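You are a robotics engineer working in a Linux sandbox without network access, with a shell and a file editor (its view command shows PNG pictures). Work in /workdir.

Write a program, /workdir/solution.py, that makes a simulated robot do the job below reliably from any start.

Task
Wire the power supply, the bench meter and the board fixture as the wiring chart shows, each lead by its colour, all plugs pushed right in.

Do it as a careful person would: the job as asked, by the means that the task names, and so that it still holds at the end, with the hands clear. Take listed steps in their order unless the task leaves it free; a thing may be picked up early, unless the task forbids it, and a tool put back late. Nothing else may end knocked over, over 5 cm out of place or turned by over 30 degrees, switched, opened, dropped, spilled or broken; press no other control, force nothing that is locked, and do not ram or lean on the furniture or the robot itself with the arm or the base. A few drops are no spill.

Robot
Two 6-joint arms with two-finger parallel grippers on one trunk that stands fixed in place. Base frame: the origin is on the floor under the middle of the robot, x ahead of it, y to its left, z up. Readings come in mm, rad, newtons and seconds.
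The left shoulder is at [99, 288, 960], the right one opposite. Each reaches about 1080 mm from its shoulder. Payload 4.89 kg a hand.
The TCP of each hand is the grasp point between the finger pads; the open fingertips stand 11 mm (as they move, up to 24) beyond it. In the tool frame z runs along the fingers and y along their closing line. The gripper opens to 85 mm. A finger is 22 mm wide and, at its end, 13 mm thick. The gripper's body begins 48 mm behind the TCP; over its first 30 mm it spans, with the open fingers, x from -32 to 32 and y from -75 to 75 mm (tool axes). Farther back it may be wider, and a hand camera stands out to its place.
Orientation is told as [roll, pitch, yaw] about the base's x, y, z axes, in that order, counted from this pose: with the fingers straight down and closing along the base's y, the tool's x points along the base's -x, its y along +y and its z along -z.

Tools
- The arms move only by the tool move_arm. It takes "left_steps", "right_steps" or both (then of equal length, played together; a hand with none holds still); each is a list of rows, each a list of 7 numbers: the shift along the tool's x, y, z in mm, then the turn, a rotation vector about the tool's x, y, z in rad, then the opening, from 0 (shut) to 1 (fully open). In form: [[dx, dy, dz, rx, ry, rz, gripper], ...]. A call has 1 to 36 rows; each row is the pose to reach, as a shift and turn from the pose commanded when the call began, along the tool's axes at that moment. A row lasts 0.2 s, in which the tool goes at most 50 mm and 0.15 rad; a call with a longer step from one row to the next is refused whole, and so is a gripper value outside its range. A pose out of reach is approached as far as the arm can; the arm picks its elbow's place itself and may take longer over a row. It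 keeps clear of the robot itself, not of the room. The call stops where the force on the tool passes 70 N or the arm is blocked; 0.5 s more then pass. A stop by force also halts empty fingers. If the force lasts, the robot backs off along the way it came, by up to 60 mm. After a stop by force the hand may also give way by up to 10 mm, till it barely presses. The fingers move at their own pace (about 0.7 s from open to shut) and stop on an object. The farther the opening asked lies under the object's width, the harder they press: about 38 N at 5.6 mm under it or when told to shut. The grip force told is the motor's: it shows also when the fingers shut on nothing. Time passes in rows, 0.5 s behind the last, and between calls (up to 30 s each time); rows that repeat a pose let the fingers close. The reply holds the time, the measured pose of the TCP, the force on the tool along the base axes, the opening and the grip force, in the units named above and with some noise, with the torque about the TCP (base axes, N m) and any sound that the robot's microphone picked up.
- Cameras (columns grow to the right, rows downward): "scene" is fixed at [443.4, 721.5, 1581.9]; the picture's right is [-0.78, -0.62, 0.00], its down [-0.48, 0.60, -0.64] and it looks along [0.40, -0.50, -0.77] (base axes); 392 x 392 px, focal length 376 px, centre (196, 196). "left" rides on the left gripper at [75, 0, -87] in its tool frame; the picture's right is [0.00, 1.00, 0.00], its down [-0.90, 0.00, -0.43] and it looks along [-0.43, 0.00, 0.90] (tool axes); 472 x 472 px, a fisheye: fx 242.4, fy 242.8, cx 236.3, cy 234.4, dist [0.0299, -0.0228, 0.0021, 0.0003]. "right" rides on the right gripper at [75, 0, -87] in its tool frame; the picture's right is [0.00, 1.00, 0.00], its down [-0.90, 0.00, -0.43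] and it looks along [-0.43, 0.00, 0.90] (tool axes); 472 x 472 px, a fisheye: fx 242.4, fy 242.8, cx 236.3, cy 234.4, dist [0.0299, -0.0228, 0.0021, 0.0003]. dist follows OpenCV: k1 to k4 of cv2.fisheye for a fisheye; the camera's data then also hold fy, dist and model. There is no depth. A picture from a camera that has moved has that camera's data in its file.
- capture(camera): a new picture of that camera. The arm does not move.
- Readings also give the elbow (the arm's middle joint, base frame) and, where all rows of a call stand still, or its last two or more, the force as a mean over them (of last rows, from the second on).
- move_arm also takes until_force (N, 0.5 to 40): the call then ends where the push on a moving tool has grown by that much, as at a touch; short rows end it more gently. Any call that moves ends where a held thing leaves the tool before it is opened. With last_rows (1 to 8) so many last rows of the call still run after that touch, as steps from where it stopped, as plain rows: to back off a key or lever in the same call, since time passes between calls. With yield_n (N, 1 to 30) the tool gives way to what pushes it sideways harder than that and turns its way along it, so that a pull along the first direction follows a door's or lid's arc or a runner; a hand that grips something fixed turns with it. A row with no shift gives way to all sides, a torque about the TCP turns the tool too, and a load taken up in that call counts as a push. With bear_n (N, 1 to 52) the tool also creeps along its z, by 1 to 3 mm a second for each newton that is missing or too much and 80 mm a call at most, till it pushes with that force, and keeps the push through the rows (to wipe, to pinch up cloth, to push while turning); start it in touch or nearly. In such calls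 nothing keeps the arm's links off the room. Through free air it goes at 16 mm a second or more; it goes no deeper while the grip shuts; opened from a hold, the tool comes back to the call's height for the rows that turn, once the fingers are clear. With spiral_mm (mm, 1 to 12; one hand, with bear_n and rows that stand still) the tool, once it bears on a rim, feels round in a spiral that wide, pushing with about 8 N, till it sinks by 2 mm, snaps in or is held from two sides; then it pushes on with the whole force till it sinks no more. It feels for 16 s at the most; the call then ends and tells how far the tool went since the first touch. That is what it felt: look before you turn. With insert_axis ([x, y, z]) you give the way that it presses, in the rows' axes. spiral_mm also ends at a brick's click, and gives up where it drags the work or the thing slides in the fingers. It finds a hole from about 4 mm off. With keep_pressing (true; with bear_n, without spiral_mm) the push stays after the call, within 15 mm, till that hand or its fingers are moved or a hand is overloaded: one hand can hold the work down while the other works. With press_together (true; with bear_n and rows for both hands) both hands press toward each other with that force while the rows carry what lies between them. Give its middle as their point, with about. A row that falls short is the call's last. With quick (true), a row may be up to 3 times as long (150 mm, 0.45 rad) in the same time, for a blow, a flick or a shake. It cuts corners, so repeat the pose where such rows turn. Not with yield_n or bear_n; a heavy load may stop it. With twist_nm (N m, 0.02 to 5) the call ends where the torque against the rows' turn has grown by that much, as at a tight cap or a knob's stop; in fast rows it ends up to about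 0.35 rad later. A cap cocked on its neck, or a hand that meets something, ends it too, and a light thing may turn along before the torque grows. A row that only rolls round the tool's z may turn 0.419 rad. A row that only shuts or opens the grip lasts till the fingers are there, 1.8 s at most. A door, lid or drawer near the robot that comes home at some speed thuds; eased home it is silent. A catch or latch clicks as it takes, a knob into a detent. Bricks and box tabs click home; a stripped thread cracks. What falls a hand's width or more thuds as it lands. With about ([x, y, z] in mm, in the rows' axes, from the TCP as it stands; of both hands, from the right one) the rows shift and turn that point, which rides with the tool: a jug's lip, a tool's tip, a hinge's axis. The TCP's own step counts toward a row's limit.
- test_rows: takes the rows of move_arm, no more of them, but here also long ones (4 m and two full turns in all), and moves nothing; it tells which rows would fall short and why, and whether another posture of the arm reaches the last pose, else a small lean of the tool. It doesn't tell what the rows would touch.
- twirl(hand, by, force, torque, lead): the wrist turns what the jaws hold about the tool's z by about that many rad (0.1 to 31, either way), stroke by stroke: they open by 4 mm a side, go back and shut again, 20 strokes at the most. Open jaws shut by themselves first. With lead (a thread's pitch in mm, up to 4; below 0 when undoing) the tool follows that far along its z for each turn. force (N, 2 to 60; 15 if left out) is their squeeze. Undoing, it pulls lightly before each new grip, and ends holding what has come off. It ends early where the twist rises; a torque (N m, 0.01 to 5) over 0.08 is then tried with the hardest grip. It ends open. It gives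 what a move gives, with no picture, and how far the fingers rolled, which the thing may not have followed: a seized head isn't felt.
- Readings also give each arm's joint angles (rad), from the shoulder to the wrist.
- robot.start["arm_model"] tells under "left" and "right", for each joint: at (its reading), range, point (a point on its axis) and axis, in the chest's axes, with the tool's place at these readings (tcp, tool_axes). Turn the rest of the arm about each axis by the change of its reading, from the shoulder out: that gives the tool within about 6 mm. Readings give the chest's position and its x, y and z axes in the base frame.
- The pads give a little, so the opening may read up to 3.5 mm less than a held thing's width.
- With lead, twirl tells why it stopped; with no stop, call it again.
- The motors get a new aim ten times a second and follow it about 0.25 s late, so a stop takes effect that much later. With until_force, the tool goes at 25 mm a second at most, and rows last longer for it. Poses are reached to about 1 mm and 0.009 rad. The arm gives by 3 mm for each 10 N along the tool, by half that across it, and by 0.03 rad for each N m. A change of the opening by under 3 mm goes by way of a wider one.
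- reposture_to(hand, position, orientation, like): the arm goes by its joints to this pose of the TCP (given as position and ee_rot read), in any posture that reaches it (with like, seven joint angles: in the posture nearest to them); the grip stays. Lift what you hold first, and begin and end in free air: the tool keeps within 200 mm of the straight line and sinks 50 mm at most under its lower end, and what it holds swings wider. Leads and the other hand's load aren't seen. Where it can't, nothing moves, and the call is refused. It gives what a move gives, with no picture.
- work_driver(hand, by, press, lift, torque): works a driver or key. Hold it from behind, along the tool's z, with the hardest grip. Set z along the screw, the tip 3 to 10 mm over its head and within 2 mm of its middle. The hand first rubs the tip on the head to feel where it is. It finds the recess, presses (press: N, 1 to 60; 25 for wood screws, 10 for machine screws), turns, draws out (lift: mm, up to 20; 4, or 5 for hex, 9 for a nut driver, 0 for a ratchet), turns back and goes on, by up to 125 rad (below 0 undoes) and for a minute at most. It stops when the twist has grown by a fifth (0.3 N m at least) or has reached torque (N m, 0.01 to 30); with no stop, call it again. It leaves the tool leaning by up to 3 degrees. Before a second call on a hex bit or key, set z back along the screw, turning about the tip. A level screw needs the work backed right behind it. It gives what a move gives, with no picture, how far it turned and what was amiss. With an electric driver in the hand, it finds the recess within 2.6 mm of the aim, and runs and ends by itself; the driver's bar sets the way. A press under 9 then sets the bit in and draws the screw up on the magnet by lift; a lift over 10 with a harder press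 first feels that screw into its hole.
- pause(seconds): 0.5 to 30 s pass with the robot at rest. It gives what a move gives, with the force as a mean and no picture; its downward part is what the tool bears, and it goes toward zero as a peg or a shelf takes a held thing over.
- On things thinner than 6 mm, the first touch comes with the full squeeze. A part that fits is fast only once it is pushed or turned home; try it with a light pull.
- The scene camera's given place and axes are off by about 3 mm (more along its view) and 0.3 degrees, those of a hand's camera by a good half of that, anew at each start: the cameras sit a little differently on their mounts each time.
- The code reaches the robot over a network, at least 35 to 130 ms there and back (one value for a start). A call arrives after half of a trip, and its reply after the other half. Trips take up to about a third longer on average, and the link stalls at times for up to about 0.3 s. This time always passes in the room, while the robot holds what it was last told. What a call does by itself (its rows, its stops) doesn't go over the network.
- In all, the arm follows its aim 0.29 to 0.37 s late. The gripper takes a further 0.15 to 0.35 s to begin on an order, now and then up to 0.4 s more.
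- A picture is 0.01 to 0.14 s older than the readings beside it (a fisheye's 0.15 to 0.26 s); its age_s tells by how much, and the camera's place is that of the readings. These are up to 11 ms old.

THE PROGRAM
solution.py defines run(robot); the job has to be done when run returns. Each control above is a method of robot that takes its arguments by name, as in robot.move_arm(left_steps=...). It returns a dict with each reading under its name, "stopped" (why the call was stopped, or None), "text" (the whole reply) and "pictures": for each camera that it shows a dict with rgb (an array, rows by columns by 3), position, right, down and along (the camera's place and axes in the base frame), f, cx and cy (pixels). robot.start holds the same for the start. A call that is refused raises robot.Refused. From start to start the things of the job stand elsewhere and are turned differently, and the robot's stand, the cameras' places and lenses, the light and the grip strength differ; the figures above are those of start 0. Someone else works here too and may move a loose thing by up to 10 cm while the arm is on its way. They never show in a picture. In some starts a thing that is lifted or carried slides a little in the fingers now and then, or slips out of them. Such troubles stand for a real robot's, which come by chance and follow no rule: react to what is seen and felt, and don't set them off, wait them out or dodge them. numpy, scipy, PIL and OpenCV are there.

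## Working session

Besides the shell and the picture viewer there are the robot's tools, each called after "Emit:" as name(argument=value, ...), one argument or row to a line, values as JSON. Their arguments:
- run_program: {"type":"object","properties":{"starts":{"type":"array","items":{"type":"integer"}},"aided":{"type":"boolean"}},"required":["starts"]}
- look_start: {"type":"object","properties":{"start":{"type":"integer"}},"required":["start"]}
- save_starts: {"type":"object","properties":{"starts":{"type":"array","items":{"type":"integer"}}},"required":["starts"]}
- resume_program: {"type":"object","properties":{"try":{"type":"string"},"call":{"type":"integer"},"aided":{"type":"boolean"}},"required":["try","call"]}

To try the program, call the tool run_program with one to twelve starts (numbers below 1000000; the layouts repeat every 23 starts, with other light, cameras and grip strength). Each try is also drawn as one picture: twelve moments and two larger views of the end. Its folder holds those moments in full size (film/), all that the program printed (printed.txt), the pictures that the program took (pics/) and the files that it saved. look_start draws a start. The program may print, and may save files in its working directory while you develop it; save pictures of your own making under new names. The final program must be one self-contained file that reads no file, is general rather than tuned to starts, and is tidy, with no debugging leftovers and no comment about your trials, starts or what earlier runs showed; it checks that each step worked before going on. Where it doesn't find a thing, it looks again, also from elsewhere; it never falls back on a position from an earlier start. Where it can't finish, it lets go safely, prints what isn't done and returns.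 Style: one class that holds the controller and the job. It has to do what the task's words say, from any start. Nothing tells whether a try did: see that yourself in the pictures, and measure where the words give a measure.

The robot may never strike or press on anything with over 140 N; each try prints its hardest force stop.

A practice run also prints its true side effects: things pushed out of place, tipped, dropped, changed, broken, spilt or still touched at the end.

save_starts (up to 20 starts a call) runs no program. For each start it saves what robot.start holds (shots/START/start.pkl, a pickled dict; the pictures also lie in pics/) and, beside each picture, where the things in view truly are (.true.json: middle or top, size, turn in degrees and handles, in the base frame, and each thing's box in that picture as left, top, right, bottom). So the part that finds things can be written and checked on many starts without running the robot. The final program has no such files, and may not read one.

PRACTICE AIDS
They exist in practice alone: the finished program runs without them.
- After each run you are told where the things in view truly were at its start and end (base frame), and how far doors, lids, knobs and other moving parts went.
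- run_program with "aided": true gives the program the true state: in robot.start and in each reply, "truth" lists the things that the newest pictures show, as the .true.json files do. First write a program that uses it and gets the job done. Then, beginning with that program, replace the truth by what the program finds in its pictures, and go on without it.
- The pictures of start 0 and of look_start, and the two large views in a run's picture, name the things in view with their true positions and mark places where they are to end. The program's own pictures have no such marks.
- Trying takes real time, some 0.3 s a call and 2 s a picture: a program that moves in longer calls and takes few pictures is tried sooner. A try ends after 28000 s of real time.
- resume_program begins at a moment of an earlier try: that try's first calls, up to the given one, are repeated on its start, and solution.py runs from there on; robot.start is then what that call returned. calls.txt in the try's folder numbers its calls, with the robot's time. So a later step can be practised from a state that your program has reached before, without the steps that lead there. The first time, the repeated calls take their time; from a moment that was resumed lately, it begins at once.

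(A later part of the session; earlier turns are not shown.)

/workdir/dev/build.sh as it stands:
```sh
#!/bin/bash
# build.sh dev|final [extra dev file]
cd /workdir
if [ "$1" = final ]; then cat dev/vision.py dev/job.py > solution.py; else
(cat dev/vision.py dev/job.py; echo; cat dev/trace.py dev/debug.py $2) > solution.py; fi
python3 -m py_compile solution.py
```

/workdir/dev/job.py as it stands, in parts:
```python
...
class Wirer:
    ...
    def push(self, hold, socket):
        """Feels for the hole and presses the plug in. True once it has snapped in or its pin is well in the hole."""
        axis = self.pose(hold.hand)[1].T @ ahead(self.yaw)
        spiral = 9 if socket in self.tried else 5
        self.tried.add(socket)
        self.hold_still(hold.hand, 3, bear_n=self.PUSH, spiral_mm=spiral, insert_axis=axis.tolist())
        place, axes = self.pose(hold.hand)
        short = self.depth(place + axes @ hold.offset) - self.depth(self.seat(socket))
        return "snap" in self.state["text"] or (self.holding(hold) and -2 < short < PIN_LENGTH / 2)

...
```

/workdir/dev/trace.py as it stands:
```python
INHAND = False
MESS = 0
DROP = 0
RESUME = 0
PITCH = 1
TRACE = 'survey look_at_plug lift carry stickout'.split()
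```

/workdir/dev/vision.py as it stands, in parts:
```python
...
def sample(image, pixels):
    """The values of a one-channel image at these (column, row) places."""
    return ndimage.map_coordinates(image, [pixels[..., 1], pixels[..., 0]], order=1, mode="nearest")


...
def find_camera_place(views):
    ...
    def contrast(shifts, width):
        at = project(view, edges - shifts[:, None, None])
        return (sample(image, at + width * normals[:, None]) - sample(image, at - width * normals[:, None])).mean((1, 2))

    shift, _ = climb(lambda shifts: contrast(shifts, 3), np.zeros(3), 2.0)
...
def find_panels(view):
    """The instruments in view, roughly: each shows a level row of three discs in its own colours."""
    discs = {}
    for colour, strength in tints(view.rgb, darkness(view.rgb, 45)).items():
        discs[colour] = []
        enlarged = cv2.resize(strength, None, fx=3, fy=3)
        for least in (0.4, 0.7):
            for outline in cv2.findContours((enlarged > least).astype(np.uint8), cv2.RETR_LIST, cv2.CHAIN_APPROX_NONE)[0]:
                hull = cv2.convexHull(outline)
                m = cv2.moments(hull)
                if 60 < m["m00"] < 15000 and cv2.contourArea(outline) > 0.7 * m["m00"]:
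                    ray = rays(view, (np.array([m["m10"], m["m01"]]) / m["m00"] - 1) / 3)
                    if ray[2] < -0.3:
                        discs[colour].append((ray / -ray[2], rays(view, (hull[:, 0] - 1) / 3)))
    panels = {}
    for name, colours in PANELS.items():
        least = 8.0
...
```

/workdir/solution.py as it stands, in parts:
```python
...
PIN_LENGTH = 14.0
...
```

```bash
cd /workdir && python3 dev/sumlog.py runs/017_start* | grep -v "park" | sed 's/.*> \(...[0-9]\):/\1/' | cut -c1-260
```

```text
== runs/017_start51
pow2 v014 L g13.1 {PITCH -7} {109.4 [ touch: [8.4, -2.1, 4.0]] [[-3.9, 0.6, 2.4]]} nosnap short 6.6 gap 12.7 o6 {121.2 [heard: snap] [[-9.8, -0.3, -3.4]]} o1
boa0 v019 R g12.7 {PITCH 6} o-0
ben1 v026 L g13.3 {247.2 [4 : the held thing left the tool] [[0.8, 0.3, 0.4]]} LIFTFAIL
ben1 v029 L g13.2 {PITCH -7} {301.7 [ touch: [10.5, -1.2, 4.7]] [[-3.7, 1.5, -0.6]]} nosnap short 6.4 gap 12.9 o8 {314.4 [heard: snap] [[-18.5, 3.0, 3.3]]} o2
pow1 v034 L g13.0 {PITCH -5} {365.1 [ touch: [9.5, 0.3, 2.7]] [[-3.5, 0.1, 1.9]]} nosnap short 4.0 gap 13.0 o6 {377.2 [heard: snap] [[-23.1, -2.2, -3.4]]} o-0
ben2 v042 L g13.0 {PITCH -4} {481.9 [ touch: [10.0, 0.0, 5.1]] [[-3.4, -0.2, 1.2]]} nosnap short 5.0 gap 12.9 o8 {494.5 [heard: snap] [[-21.3, 0.5, 5.4]]} o2
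boa1 v047 R g13.0 {PITCH 6} o-0 o0 o-0 o2 o1 o-0 o-0
== runs/017_start53
boa0 v014 R g12.7 {PITCH -7} {110.8 [ touch: [9.6, 1.4, 4.9]] [[-3.7, -1.2, 2.3]]} nosnap short 6.3 gap 12.7 o6 {122.3 [heard: snap] [[-13.8, -1.2, 5.2]]} o0
pow2 v019 L g13.3 {PITCH -8} {171.0 [ touch: [8.3, -0.3, 4.0]] [[-3.5, 0.4, 2.5]]} nosnap short 6.6 gap 13.1 o6 {182.5 [heard: snap] [[-9.1, -3.5, 4.4]]} o0
ben1 v027 R g13.1 {PITCH 9} o-0
pow1 v031 L g13.2 {PITCH 8} o0
ben2 v038 L g12.8 {PITCH 5} o1
boa1 v042 R g13.3 {PITCH -7} {494.4 [ touch: [8.9, -0.3, 4.5]] [[-3.4, -0.8, 1.1]]} nosnap short 6.8 gap 12.7 o7 {506.4 [heard: snap] [[-14.9, 0.0, 4.1]]} o1 o2 o0 o-0 o-2 o2 o0
== runs/017_start54
boa0 v017 L g13.4 {135.9 [5 : the held thing left the tool] [[0.4, -0.4, 0.3]]} CARRYFAIL
boa0 v020 L g12.6 {PITCH -5} {180.0 [ touch: [9.9, 0.4, 3.3]] [[-2.3, 0.5, 0.4]]} nosnap short 4.8 gap 12.6 o5 {190.7 [heard: snap] [[-14.7, 6.3, 0.8]]} o0
pow2 v025 L g13.4 {PITCH 6} o0
ben1 v032 L g12.5 {PITCH 4} o0
pow1 v036 L g12.8 {PITCH 6} o0
ben2 v043 L e12 g13.2 {PITCH 5} o2
boa1 v047 L g13.0 {PITCH -9} {546.6 [left hand out of reach, approached as far as the arm can: row 3 (row 3: joint 3 at its end,  touch: [8.5, 0.1, 5.9]] [[-4.6, 1.3, 0.8]]} nosnap short 6.9 gap 13.0 o8 {558.0 [heard: snap] [[-13.2, 4.7, 3.9]]} o0 o0 o-0 o2 o0
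== runs/017_start56
boa0 v014 R g13.1 {PITCH -7} {114.9 [ touch: [9.5, 0.1, 4.1]] [[-2.9, -1.0, 0.8]]} PUSHFAIL  short 7.5 gap 12.9
boa0 v017 R g13.0 o2
pow2 v021 L g13.0 {PITCH 7} spiral[11.8, -0.1, 3.8] o-0
ben1 v028 R g12.7 {PITCH -7} {321.9 [right hand out of reach, approached as far as the arm can: row 3 (row 3: joint 3 at its en,  touch: [8.1, 0.0, 5.7]] [[-2.7, -0.8, 0.1]]} nosnap short 6.1 gap 12.7 {324.6 [right hand out of reach, approached as far as the a
pow1 v033 L g13.3 {PITCH -5} {383.8 [ touch: [9.1, 0.2, 2.7]] [[-3.5, 2.1, 2.2]]} nosnap short 5.9 gap 12.4 o6 {396.1 [heard: snap, 14 : FORCE] [[-4.3, -0.9, 3.6]]} o0
ben2 v041 L g13.1 {PITCH 8} o1
boa1 v045 R g12.7 {PITCH 6} o2 o2 o1 o2 o-0 o0 o0
```

```bash
cd /workdir && python3 - <<'EOF'
p='dev/job.py'; s=open(p).read()
s=s.replace('-2 < short < PIN_LENGTH / 2)','-2 < short < PIN_LENGTH - 6)')
open(p,'w').write(s)
from scipy.spatial import KDTree; import numpy as np
print(KDTree(np.zeros((0,3))).query(np.zeros((2,3,3)))[0])
EOF
dev/build.sh final; awk 'length>120{print FILENAME": "FNR": "length}' solution.py; python3 -m pyflakes solution.py 2>&1 | head; wc -l solution.py; grep -n "#" solution.py | grep -v -- "-----"
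```

```text
[[inf inf inf]
 [inf inf inf]]
solution.py: 169: 121
solution.py: 183: 122
python3.13: No module named pyflakes
1053 solution.py
15:# The robot. The camera's and the pads' places are in the tool frame.
26:# By height over the fingertips: half the hand's depth, and how far it stands out on each side of the gap.
29:# The instruments, each with the colours of its sockets from left to right.
38:# The leads. A plug's place is the middle of its square body, its yaw the way that its pin points.
456:    LANE = 100.0  # how far before the instruments a plug is carried
457:    SPAN = 340.0  # how far a plug can be taken from the other one of its lead without dragging it
458:    MOST_DEPTH = 225.0  # a plug that lies farther before the instruments may be dragged off the bench
```

```bash
cd /workdir && python3 - <<'EOF'
p='dev/vision.py'; s=open(p).read()
def rep(a,b):
    global s
    assert s.count(a)==1,(s.count(a),a)
    s=s.replace(a,b)
rep('''        return (sample(image, at + width * normals[:, None]) - sample(image, at - width * normals[:, None])).mean((1, 2))
''','''        across = width * normals[:, None]
        return (sample(image, at + across) - sample(image, at - across)).mean((1, 2))
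''')
rep('''            for outline in cv2.findContours((enlarged > least).astype(np.uint8), cv2.RETR_LIST, cv2.CHAIN_APPROX_NONE)[0]:
''','''            outlines, _ = cv2.findContours((enlarged > least).astype(np.uint8), cv2.RETR_LIST, cv2.CHAIN_APPROX_NONE)
            for outline in outlines:
''')
open(p,'w').write(s)
EOF
dev/build.sh final; awk 'length>120{print FILENAME": "FNR": "length}' solution.py; cp solution.py dev/final_v1.py
```

```text
(no output)
```

Emit:
run_program(
  starts=[230,231,232,233,234,235,236,237,238,239,240,241],
)

```text
start 230: the program ran to its end; ended at 519 s after 282 calls; force stops 0; side effects: none; picture: runs/018_start230/film.png
truly, at the start (base frame, mm): yellow test lead middle [675.0, 468.0, 743.0]; yellow test plug middle [793.0, 554.0, 746.0], turned -90.0 degrees; yellow test plug middle [794.0, 384.0, 746.0], turned -90.0 degrees; black test lead middle [638.0, 263.0, 743.0]; black test plug middle [756.0, 348.0, 746.0], turned -90.0 degrees; black test plug middle [755.0, 178.0, 746.0], turned -90.0 degrees; red test lead middle [695.0, -36.0, 743.0]; red test plug middle [798.0, 67.0, 746.0], turned -81.0 degrees; red test plug middle [826.0, -100.0, 746.0], turned -81.0 degrees
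truly, at the end (base frame, mm): yellow test lead middle [756.0, 119.0, 758.0]; yellow test plug middle [872.0, 195.0, 780.0], turned -90.0 degrees; yellow test plug middle [872.0, 40.0, 780.0], turned -90.0 degrees; black test lead middle [782.0, 239.0, 757.0]; black test plug middle [872.0, 395.0, 780.0], turned -90.0 degrees; black test plug middle [872.0, 85.0, 780.0], turned -90.0 degrees; red test lead middle [759.0, 339.0, 758.0]; red test plug middle [872.0, 440.0, 780.0], turned -90.0 degrees; red test plug middle [872.0, 240.0, 780.0], turned -90.0 degrees
Done: all six plugs are right in.

start 231: the program ran to its end; ended at 522 s after 283 calls; force stops 0; side effects: none; picture: runs/018_start231/film.png
truly, at the start (base frame, mm): yellow test lead middle [754.0, 372.0, 743.0]; yellow test plug middle [898.0, 385.0, 746.0], turned -121.0 degrees; yellow test plug middle [812.0, 239.0, 746.0], turned -121.0 degrees; black test lead middle [641.0, -20.0, 743.0]; black test plug middle [785.0, -6.0, 746.0], turned -120.0 degrees; black test plug middle [700.0, -153.0, 746.0], turned -120.0 degrees; red test lead middle [704.0, -309.0, 743.0]; red test plug middle [775.0, -182.0, 746.0], turned -65.0 degrees; red test plug middle [847.0, -336.0, 746.0], turned -65.0 degrees
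truly, at the end (base frame, mm): yellow test lead middle [756.0, -80.0, 758.0]; yellow test plug middle [872.0, -5.0, 780.0], turned -90.0 degrees; yellow test plug middle [872.0, -160.0, 780.0], turned -90.0 degrees; black test lead middle [781.0, 39.0, 757.0]; black test plug middle [872.0, 195.0, 780.0], turned -90.0 degrees; black test plug middle [872.0, -115.0, 780.0], turned -90.0 degrees; red test lead middle [759.0, 138.0, 758.0]; red test plug middle [872.0, 240.0, 780.0], turned -90.0 degrees; red test plug middle [872.0, 40.0, 780.0], turned -90.0 degrees
Done: all six plugs are right in.

start 232: the program ran to its end; ended at 552 s after 302 calls; force stops 0; side effects: none; picture: runs/018_start232/film.png
truly, at the start (base frame, mm): yellow test lead middle [737.0, 454.0, 743.0]; yellow test plug middle [870.0, 514.0, 746.0], turned -101.0 degrees; yellow test plug middle [836.0, 347.0, 746.0], turned -101.0 degrees; black test lead middle [613.0, 65.0, 742.0]; black test plug middle [682.0, 193.0, 746.0], turned -64.0 degrees; black test plug middle [756.0, 40.0, 746.0], turned -64.0 degrees; red test lead middle [728.0, -143.0, 743.0]; red test plug middle [812.0, -25.0, 746.0], turned -71.0 degrees; red test plug middle [867.0, -186.0, 746.0], turned -71.0 degrees
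truly, at the end (base frame, mm): yellow test lead middle [756.0, 20.0, 758.0]; yellow test plug middle [872.0, 95.0, 780.0], turned -90.0 degrees; yellow test plug middle [872.0, -60.0, 780.0], turned -90.0 degrees; black test lead middle [781.0, 139.0, 757.0]; black test plug middle [872.0, 294.0, 780.0], turned -90.0 degrees; black test plug middle [872.0, -15.0, 780.0], turned -90.0 degrees; red test lead middle [759.0, 239.0, 758.0]; red test plug middle [872.0, 340.0, 780.0], turned -90.0 degrees; red test plug middle [872.0, 140.0, 780.0], turned -90.0 degrees
Done: all six plugs are right in.

start 233: the program ran to its end; ended at 526 s after 285 calls; force stops 0; side effects: none; picture: runs/018_start233/film.png
truly, at the start (base frame, mm): yellow test lead middle [686.0, 540.0, 743.0]; yellow test plug middle [830.0, 554.0, 746.0], turned -120.0 degrees; yellow test plug middle [745.0, 407.0, 747.0], turned -121.0 degrees; black test lead middle [705.0, 365.0, 743.0]; black test plug middle [850.0, 359.0, 746.0], turned -128.0 degrees; black test plug middle [745.0, 226.0, 746.0], turned -128.0 degrees; red test lead middle [687.0, 28.0, 743.0]; red test plug middle [809.0, 107.0, 746.0], turned -93.0 degrees; red test plug middle [801.0, -63.0, 746.0], turned -93.0 degrees
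truly, at the end (base frame, mm): yellow test lead middle [756.0, 119.0, 758.0]; yellow test plug middle [872.0, 195.0, 780.0], turned -90.0 degrees; yellow test plug middle [872.0, 40.0, 780.0], turned -90.0 degrees; black test lead middle [781.0, 239.0, 757.0]; black test plug middle [872.0, 395.0, 780.0], turned -90.0 degrees; black test plug middle [872.0, 85.0, 780.0], turned -90.0 degrees; red test lead middle [759.0, 338.0, 758.0]; red test plug middle [872.0, 440.0, 780.0], turned -90.0 degrees; red test plug middle [872.0, 240.0, 780.0], turned -90.0 degrees
Done: all six plugs are right in.

start 234: the program ran to its end; ended at 530 s after 287 calls; force stops 0; side effects: none; picture: runs/018_start234/film.png
truly, at the start (base frame, mm): yellow test lead middle [681.0, 327.0, 743.0]; yellow test plug middle [825.0, 336.0, 746.0], turned -122.0 degrees; yellow test plug middle [736.0, 192.0, 747.0], turned -123.0 degrees; black test lead middle [693.0, 150.0, 743.0]; black test plug middle [798.0, 250.0, 746.0], turned -82.0 degrees; black test plug middle [821.0, 81.0, 746.0], turned -82.0 degrees; red test lead middle [753.0, -267.0, 743.0]; red test plug middle [803.0, -130.0, 746.0], turned -56.0 degrees; red test plug middle [898.0, -271.0, 746.0], turned -56.0 degrees
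truly, at the end (base frame, mm): yellow test lead middle [756.0, 19.0, 758.0]; yellow test plug middle [872.0, 95.0, 780.0], turned -90.0 degrees; yellow test plug middle [872.0, -60.0, 780.0], turned -90.0 degrees; black test lead middle [781.0, 139.0, 757.0]; black test plug middle [872.0, 295.0, 780.0], turned -90.0 degrees; black test plug middle [872.0, -15.0, 780.0], turned -90.0 degrees; red test lead middle [759.0, 238.0, 758.0]; red test plug middle [872.0, 340.0, 780.0], turned -90.0 degrees; red test plug middle [872.0, 140.0, 780.0], turned -90.0 degrees
Done: all six plugs are right in.

start 235: the program ran to its end; ended at 474 s after 263 calls; force stops 0; side effects: none; picture: runs/018_start235/film.png
truly, at the start (base frame, mm): yellow test lead middle [662.0, 342.0, 743.0]; yellow test plug middle [764.0, 446.0, 746.0], turned -80.0 degrees; yellow test plug middle [792.0, 278.0, 746.0], turned -80.0 degrees; black test lead middle [680.0, 34.0, 743.0]; black test plug middle [779.0, 140.0, 746.0], turned -79.0 degrees; black test plug middle [812.0, -26.0, 746.0], turned -79.0 degrees; red test lead middle [670.0, -236.0, 743.0]; red test plug middle [761.0, -122.0, 746.0], turned -75.0 degrees; red test plug middle [806.0, -286.0, 746.0], turned -75.0 degrees
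truly, at the end (base frame, mm): yellow test lead middle [756.0, -31.0, 758.0]; yellow test plug middle [872.0, 45.0, 780.0], turned -90.0 degrees; yellow test plug middle [872.0, -110.0, 780.0], turned -90.0 degrees; black test lead middle [781.0, 91.0, 757.0]; black test plug middle [872.0, 245.0, 780.0], turned -90.0 degrees; black test plug middle [872.0, -65.0, 780.0], turned -90.0 degrees; red test lead middle [759.0, 189.0, 758.0]; red test plug middle [872.0, 290.0, 780.0], turned -90.0 degrees; red test plug middle [872.0, 90.0, 780.0], turned -90.0 degrees
Done: all six plugs are right in.

start 236: the program ran to its end; ended at 524 s after 285 calls; force stops 0; side effects: none; picture: runs/018_start236/film.png
truly, at the start (base frame, mm): yellow test lead middle [677.0, 397.0, 743.0]; yellow test plug middle [821.0, 418.0, 746.0], turned -118.0 degrees; yellow test plug middle [742.0, 267.0, 746.0], turned -118.0 degrees; black test lead middle [713.0, 118.0, 743.0]; black test plug middle [841.0, 186.0, 746.0], turned -98.0 degrees; black test plug middle [817.0, 17.0, 746.0], turned -98.0 degrees; red test lead middle [653.0, -174.0, 743.0]; red test plug middle [767.0, -84.0, 746.0], turned -87.0 degrees; red test plug middle [775.0, -254.0, 746.0], turned -87.0 degrees
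truly, at the end (base frame, mm): yellow test lead middle [756.0, -31.0, 758.0]; yellow test plug middle [872.0, 45.0, 780.0], turned -90.0 degrees; yellow test plug middle [872.0, -110.0, 780.0], turned -90.0 degrees; black test lead middle [781.0, 89.0, 757.0]; black test plug middle [872.0, 244.0, 780.0], turned -90.0 degrees; black test plug middle [872.0, -65.0, 780.0], turned -90.0 degrees; red test lead middle [759.0, 189.0, 758.0]; red test plug middle [872.0, 290.0, 780.0], turned -90.0 degrees; red test plug middle [872.0, 90.0, 780.0], turned -90.0 degrees
Done: all six plugs are right in.

start 237: the program ran to its end; ended at 474 s after 264 calls; force stops 0; side effects: none; picture: runs/018_start237/film.png
truly, at the start (base frame, mm): yellow test lead middle [691.0, 204.0, 743.0]; yellow test plug middle [730.0, 344.0, 746.0], turned -52.0 degrees; yellow test plug middle [836.0, 211.0, 746.0], turned -52.0 degrees; black test lead middle [634.0, -14.0, 742.0]; black test plug middle [714.0, 108.0, 746.0], turned -69.0 degrees; black test plug middle [774.0, -51.0, 746.0], turned -69.0 degrees; red test lead middle [668.0, -208.0, 743.0]; red test plug middle [809.0, -173.0, 746.0], turned -112.0 degrees; red test plug middle [746.0, -331.0, 746.0], turned -112.0 degrees
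truly, at the end (base frame, mm): yellow test lead middle [756.0, -81.0, 758.0]; yellow test plug middle [872.0, -5.0, 780.0], turned -90.0 degrees; yellow test plug middle [872.0, -160.0, 780.0], turned -90.0 degrees; black test lead middle [781.0, 39.0, 757.0]; black test plug middle [872.0, 195.0, 780.0], turned -90.0 degrees; black test plug middle [872.0, -115.0, 780.0], turned -90.0 degrees; red test lead middle [759.0, 138.0, 758.0]; red test plug middle [872.0, 240.0, 780.0], turned -90.0 degrees; red test plug middle [872.0, 40.0, 780.0], turned -90.0 degrees
Done: all six plugs are right in.

start 238: the program ran to its end; ended at 731 s after 460 calls; force stops 0; side effects: none; picture: runs/018_start238/film.png
truly, at the start (base frame, mm): yellow test lead middle [684.0, 483.0, 743.0]; yellow test plug middle [827.0, 509.0, 746.0], turned -115.0 degrees; yellow test plug middle [754.0, 356.0, 746.0], turned -115.0 degrees; black test lead middle [671.0, 159.0, 743.0]; black test plug middle [726.0, 294.0, 746.0], turned -58.0 degrees; black test plug middle [815.0, 149.0, 746.0], turned -58.0 degrees; red test lead middle [670.0, -31.0, 743.0]; red test plug middle [786.0, 57.0, 746.0], turned -88.0 degrees; red test plug middle [791.0, -113.0, 746.0], turned -88.0 degrees
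truly, at the end (base frame, mm): yellow test lead middle [756.0, 69.0, 758.0]; yellow test plug middle [872.0, 145.0, 780.0], turned -90.0 degrees; yellow test plug middle [872.0, -10.0, 780.0], turned -90.0 degrees; black test lead middle [781.0, 190.0, 756.0]; black test plug middle [872.0, 345.0, 780.0], turned -90.0 degrees; black test plug middle [872.0, 35.0, 780.0], turned -90.0 degrees; red test lead middle [759.0, 288.0, 758.0]; red test plug middle [872.0, 390.0, 780.0], turned -90.0 degrees; red test plug middle [872.0, 190.0, 780.0], turned -90.0 degrees
Done: all six plugs are right in.

start 239: the program ran to its end; ended at 487 s after 263 calls; force stops 0; side effects: none; picture: runs/018_start239/film.png
truly, at the start (base frame, mm): yellow test lead middle [642.0, 195.0, 743.0]; yellow test plug middle [694.0, 331.0, 746.0], turned -57.0 degrees; yellow test plug middle [787.0, 188.0, 746.0], turned -57.0 degrees; black test lead middle [697.0, 8.0, 743.0]; black test plug middle [799.0, 105.0, 746.0], turned -79.0 degrees; black test plug middle [833.0, -61.0, 746.0], turned -79.0 degrees; red test lead middle [657.0, -219.0, 743.0]; red test plug middle [716.0, -86.0, 746.0], turned -60.0 degrees; red test plug middle [802.0, -232.0, 746.0], turned -60.0 degrees
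truly, at the end (base frame, mm): yellow test lead middle [756.0, -82.0, 758.0]; yellow test plug middle [872.0, -5.0, 780.0], turned -90.0 degrees; yellow test plug middle [872.0, -160.0, 780.0], turned -90.0 degrees; black test lead middle [779.0, 44.0, 758.0]; black test plug middle [872.0, 195.0, 780.0], turned -90.0 degrees; black test plug middle [872.0, -115.0, 780.0], turned -90.0 degrees; red test lead middle [759.0, 139.0, 758.0]; red test plug middle [872.0, 240.0, 780.0], turned -90.0 degrees; red test plug middle [872.0, 40.0, 780.0], turned -90.0 degrees
Done: all six plugs are right in.

start 240: the program ran to its end; ended at 470 s after 262 calls; force stops 0; side effects: none; picture: runs/018_start240/film.png
truly, at the start (base frame, mm): yellow test lead middle [653.0, 295.0, 743.0]; yellow test plug middle [787.0, 350.0, 746.0], turned -104.0 degrees; yellow test plug middle [747.0, 185.0, 746.0], turned -104.0 degrees; black test lead middle [595.0, -54.0, 740.0]; black test plug middle [714.0, 29.0, 746.0], turned -91.0 degrees; black test plug middle [711.0, -141.0, 746.0], turned -91.0 degrees; red test lead middle [703.0, -334.0, 743.0]; red test plug middle [757.0, -199.0, 746.0], turned -57.0 degrees; red test plug middle [848.0, -342.0, 746.0], turned -57.0 degrees
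truly, at the end (base frame, mm): yellow test lead middle [756.0, -81.0, 758.0]; yellow test plug middle [872.0, -5.0, 780.0], turned -90.0 degrees; yellow test plug middle [872.0, -160.0, 780.0], turned -90.0 degrees; black test lead middle [781.0, 39.0, 757.0]; black test plug middle [872.0, 195.0, 780.0], turned -90.0 degrees; black test plug middle [872.0, -115.0, 780.0], turned -90.0 degrees; red test lead middle [759.0, 138.0, 758.0]; red test plug middle [872.0, 240.0, 780.0], turned -90.0 degrees; red test plug middle [872.0, 40.0, 780.0], turned -90.0 degrees
Done: all six plugs are right in.

start 241: the program ran to its end; ended at 491 s after 265 calls; force stops 0; side effects: none; picture: runs/018_start241/film.png
truly, at the start (base frame, mm): yellow test lead middle [685.0, 342.0, 743.0]; yellow test plug middle [766.0, 462.0, 746.0], turned -70.0 degrees; yellow test plug middle [825.0, 303.0, 746.0], turned -70.0 degrees; black test lead middle [624.0, 74.0, 742.0]; black test plug middle [685.0, 206.0, 746.0], turned -61.0 degrees; black test plug middle [768.0, 58.0, 746.0], turned -61.0 degrees; red test lead middle [725.0, -159.0, 743.0]; red test plug middle [816.0, -46.0, 746.0], turned -75.0 degrees; red test plug middle [862.0, -209.0, 746.0], turned -74.0 degrees
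truly, at the end (base frame, mm): yellow test lead middle [756.0, 19.0, 758.0]; yellow test plug middle [872.0, 95.0, 780.0], turned -90.0 degrees; yellow test plug middle [872.0, -60.0, 780.0], turned -90.0 degrees; black test lead middle [781.0, 139.0, 757.0]; black test plug middle [872.0, 295.0, 780.0], turned -90.0 degrees; black test plug middle [872.0, -15.0, 780.0], turned -90.0 degrees; red test lead middle [759.0, 238.0, 758.0]; red test plug middle [872.0, 340.0, 780.0], turned -90.0 degrees; red test plug middle [872.0, 140.0, 780.0], turned -90.0 degrees
Done: all six plugs are right in.
```

```bash
cd /workdir; cmp solution.py dev/final_v1.py && echo same; ls runs | tail -20; ls runs/018_start238; cat runs/018_start238/printed.txt; wc -l runs/018_start2*/calls.txt
```

```text
same
015_start49
015_start51
015_start52
016_start51
017_start51
017_start53
017_start54
017_start56
018_start230
018_start231
018_start232
018_start233
018_start234
018_start235
018_start236
018_start237
018_start238
018_start239
018_start240
018_start241
calls.txt
film
film.png
pics
printed.txt
solution.py
Done: all six plugs are right in.
  282 runs/018_start230/calls.txt
  283 runs/018_start231/calls.txt
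  302 runs/018_start232/calls.txt
  285 runs/018_start233/calls.txt
  287 runs/018_start234/calls.txt
  263 runs/018_start235/calls.txt
  285 runs/018_start236/calls.txt
  264 runs/018_start237/calls.txt
  460 runs/018_start238/calls.txt
  263 runs/018_start239/calls.txt
  262 runs/018_start240/calls.txt
  265 runs/018_start241/calls.txt
 3501 total
```

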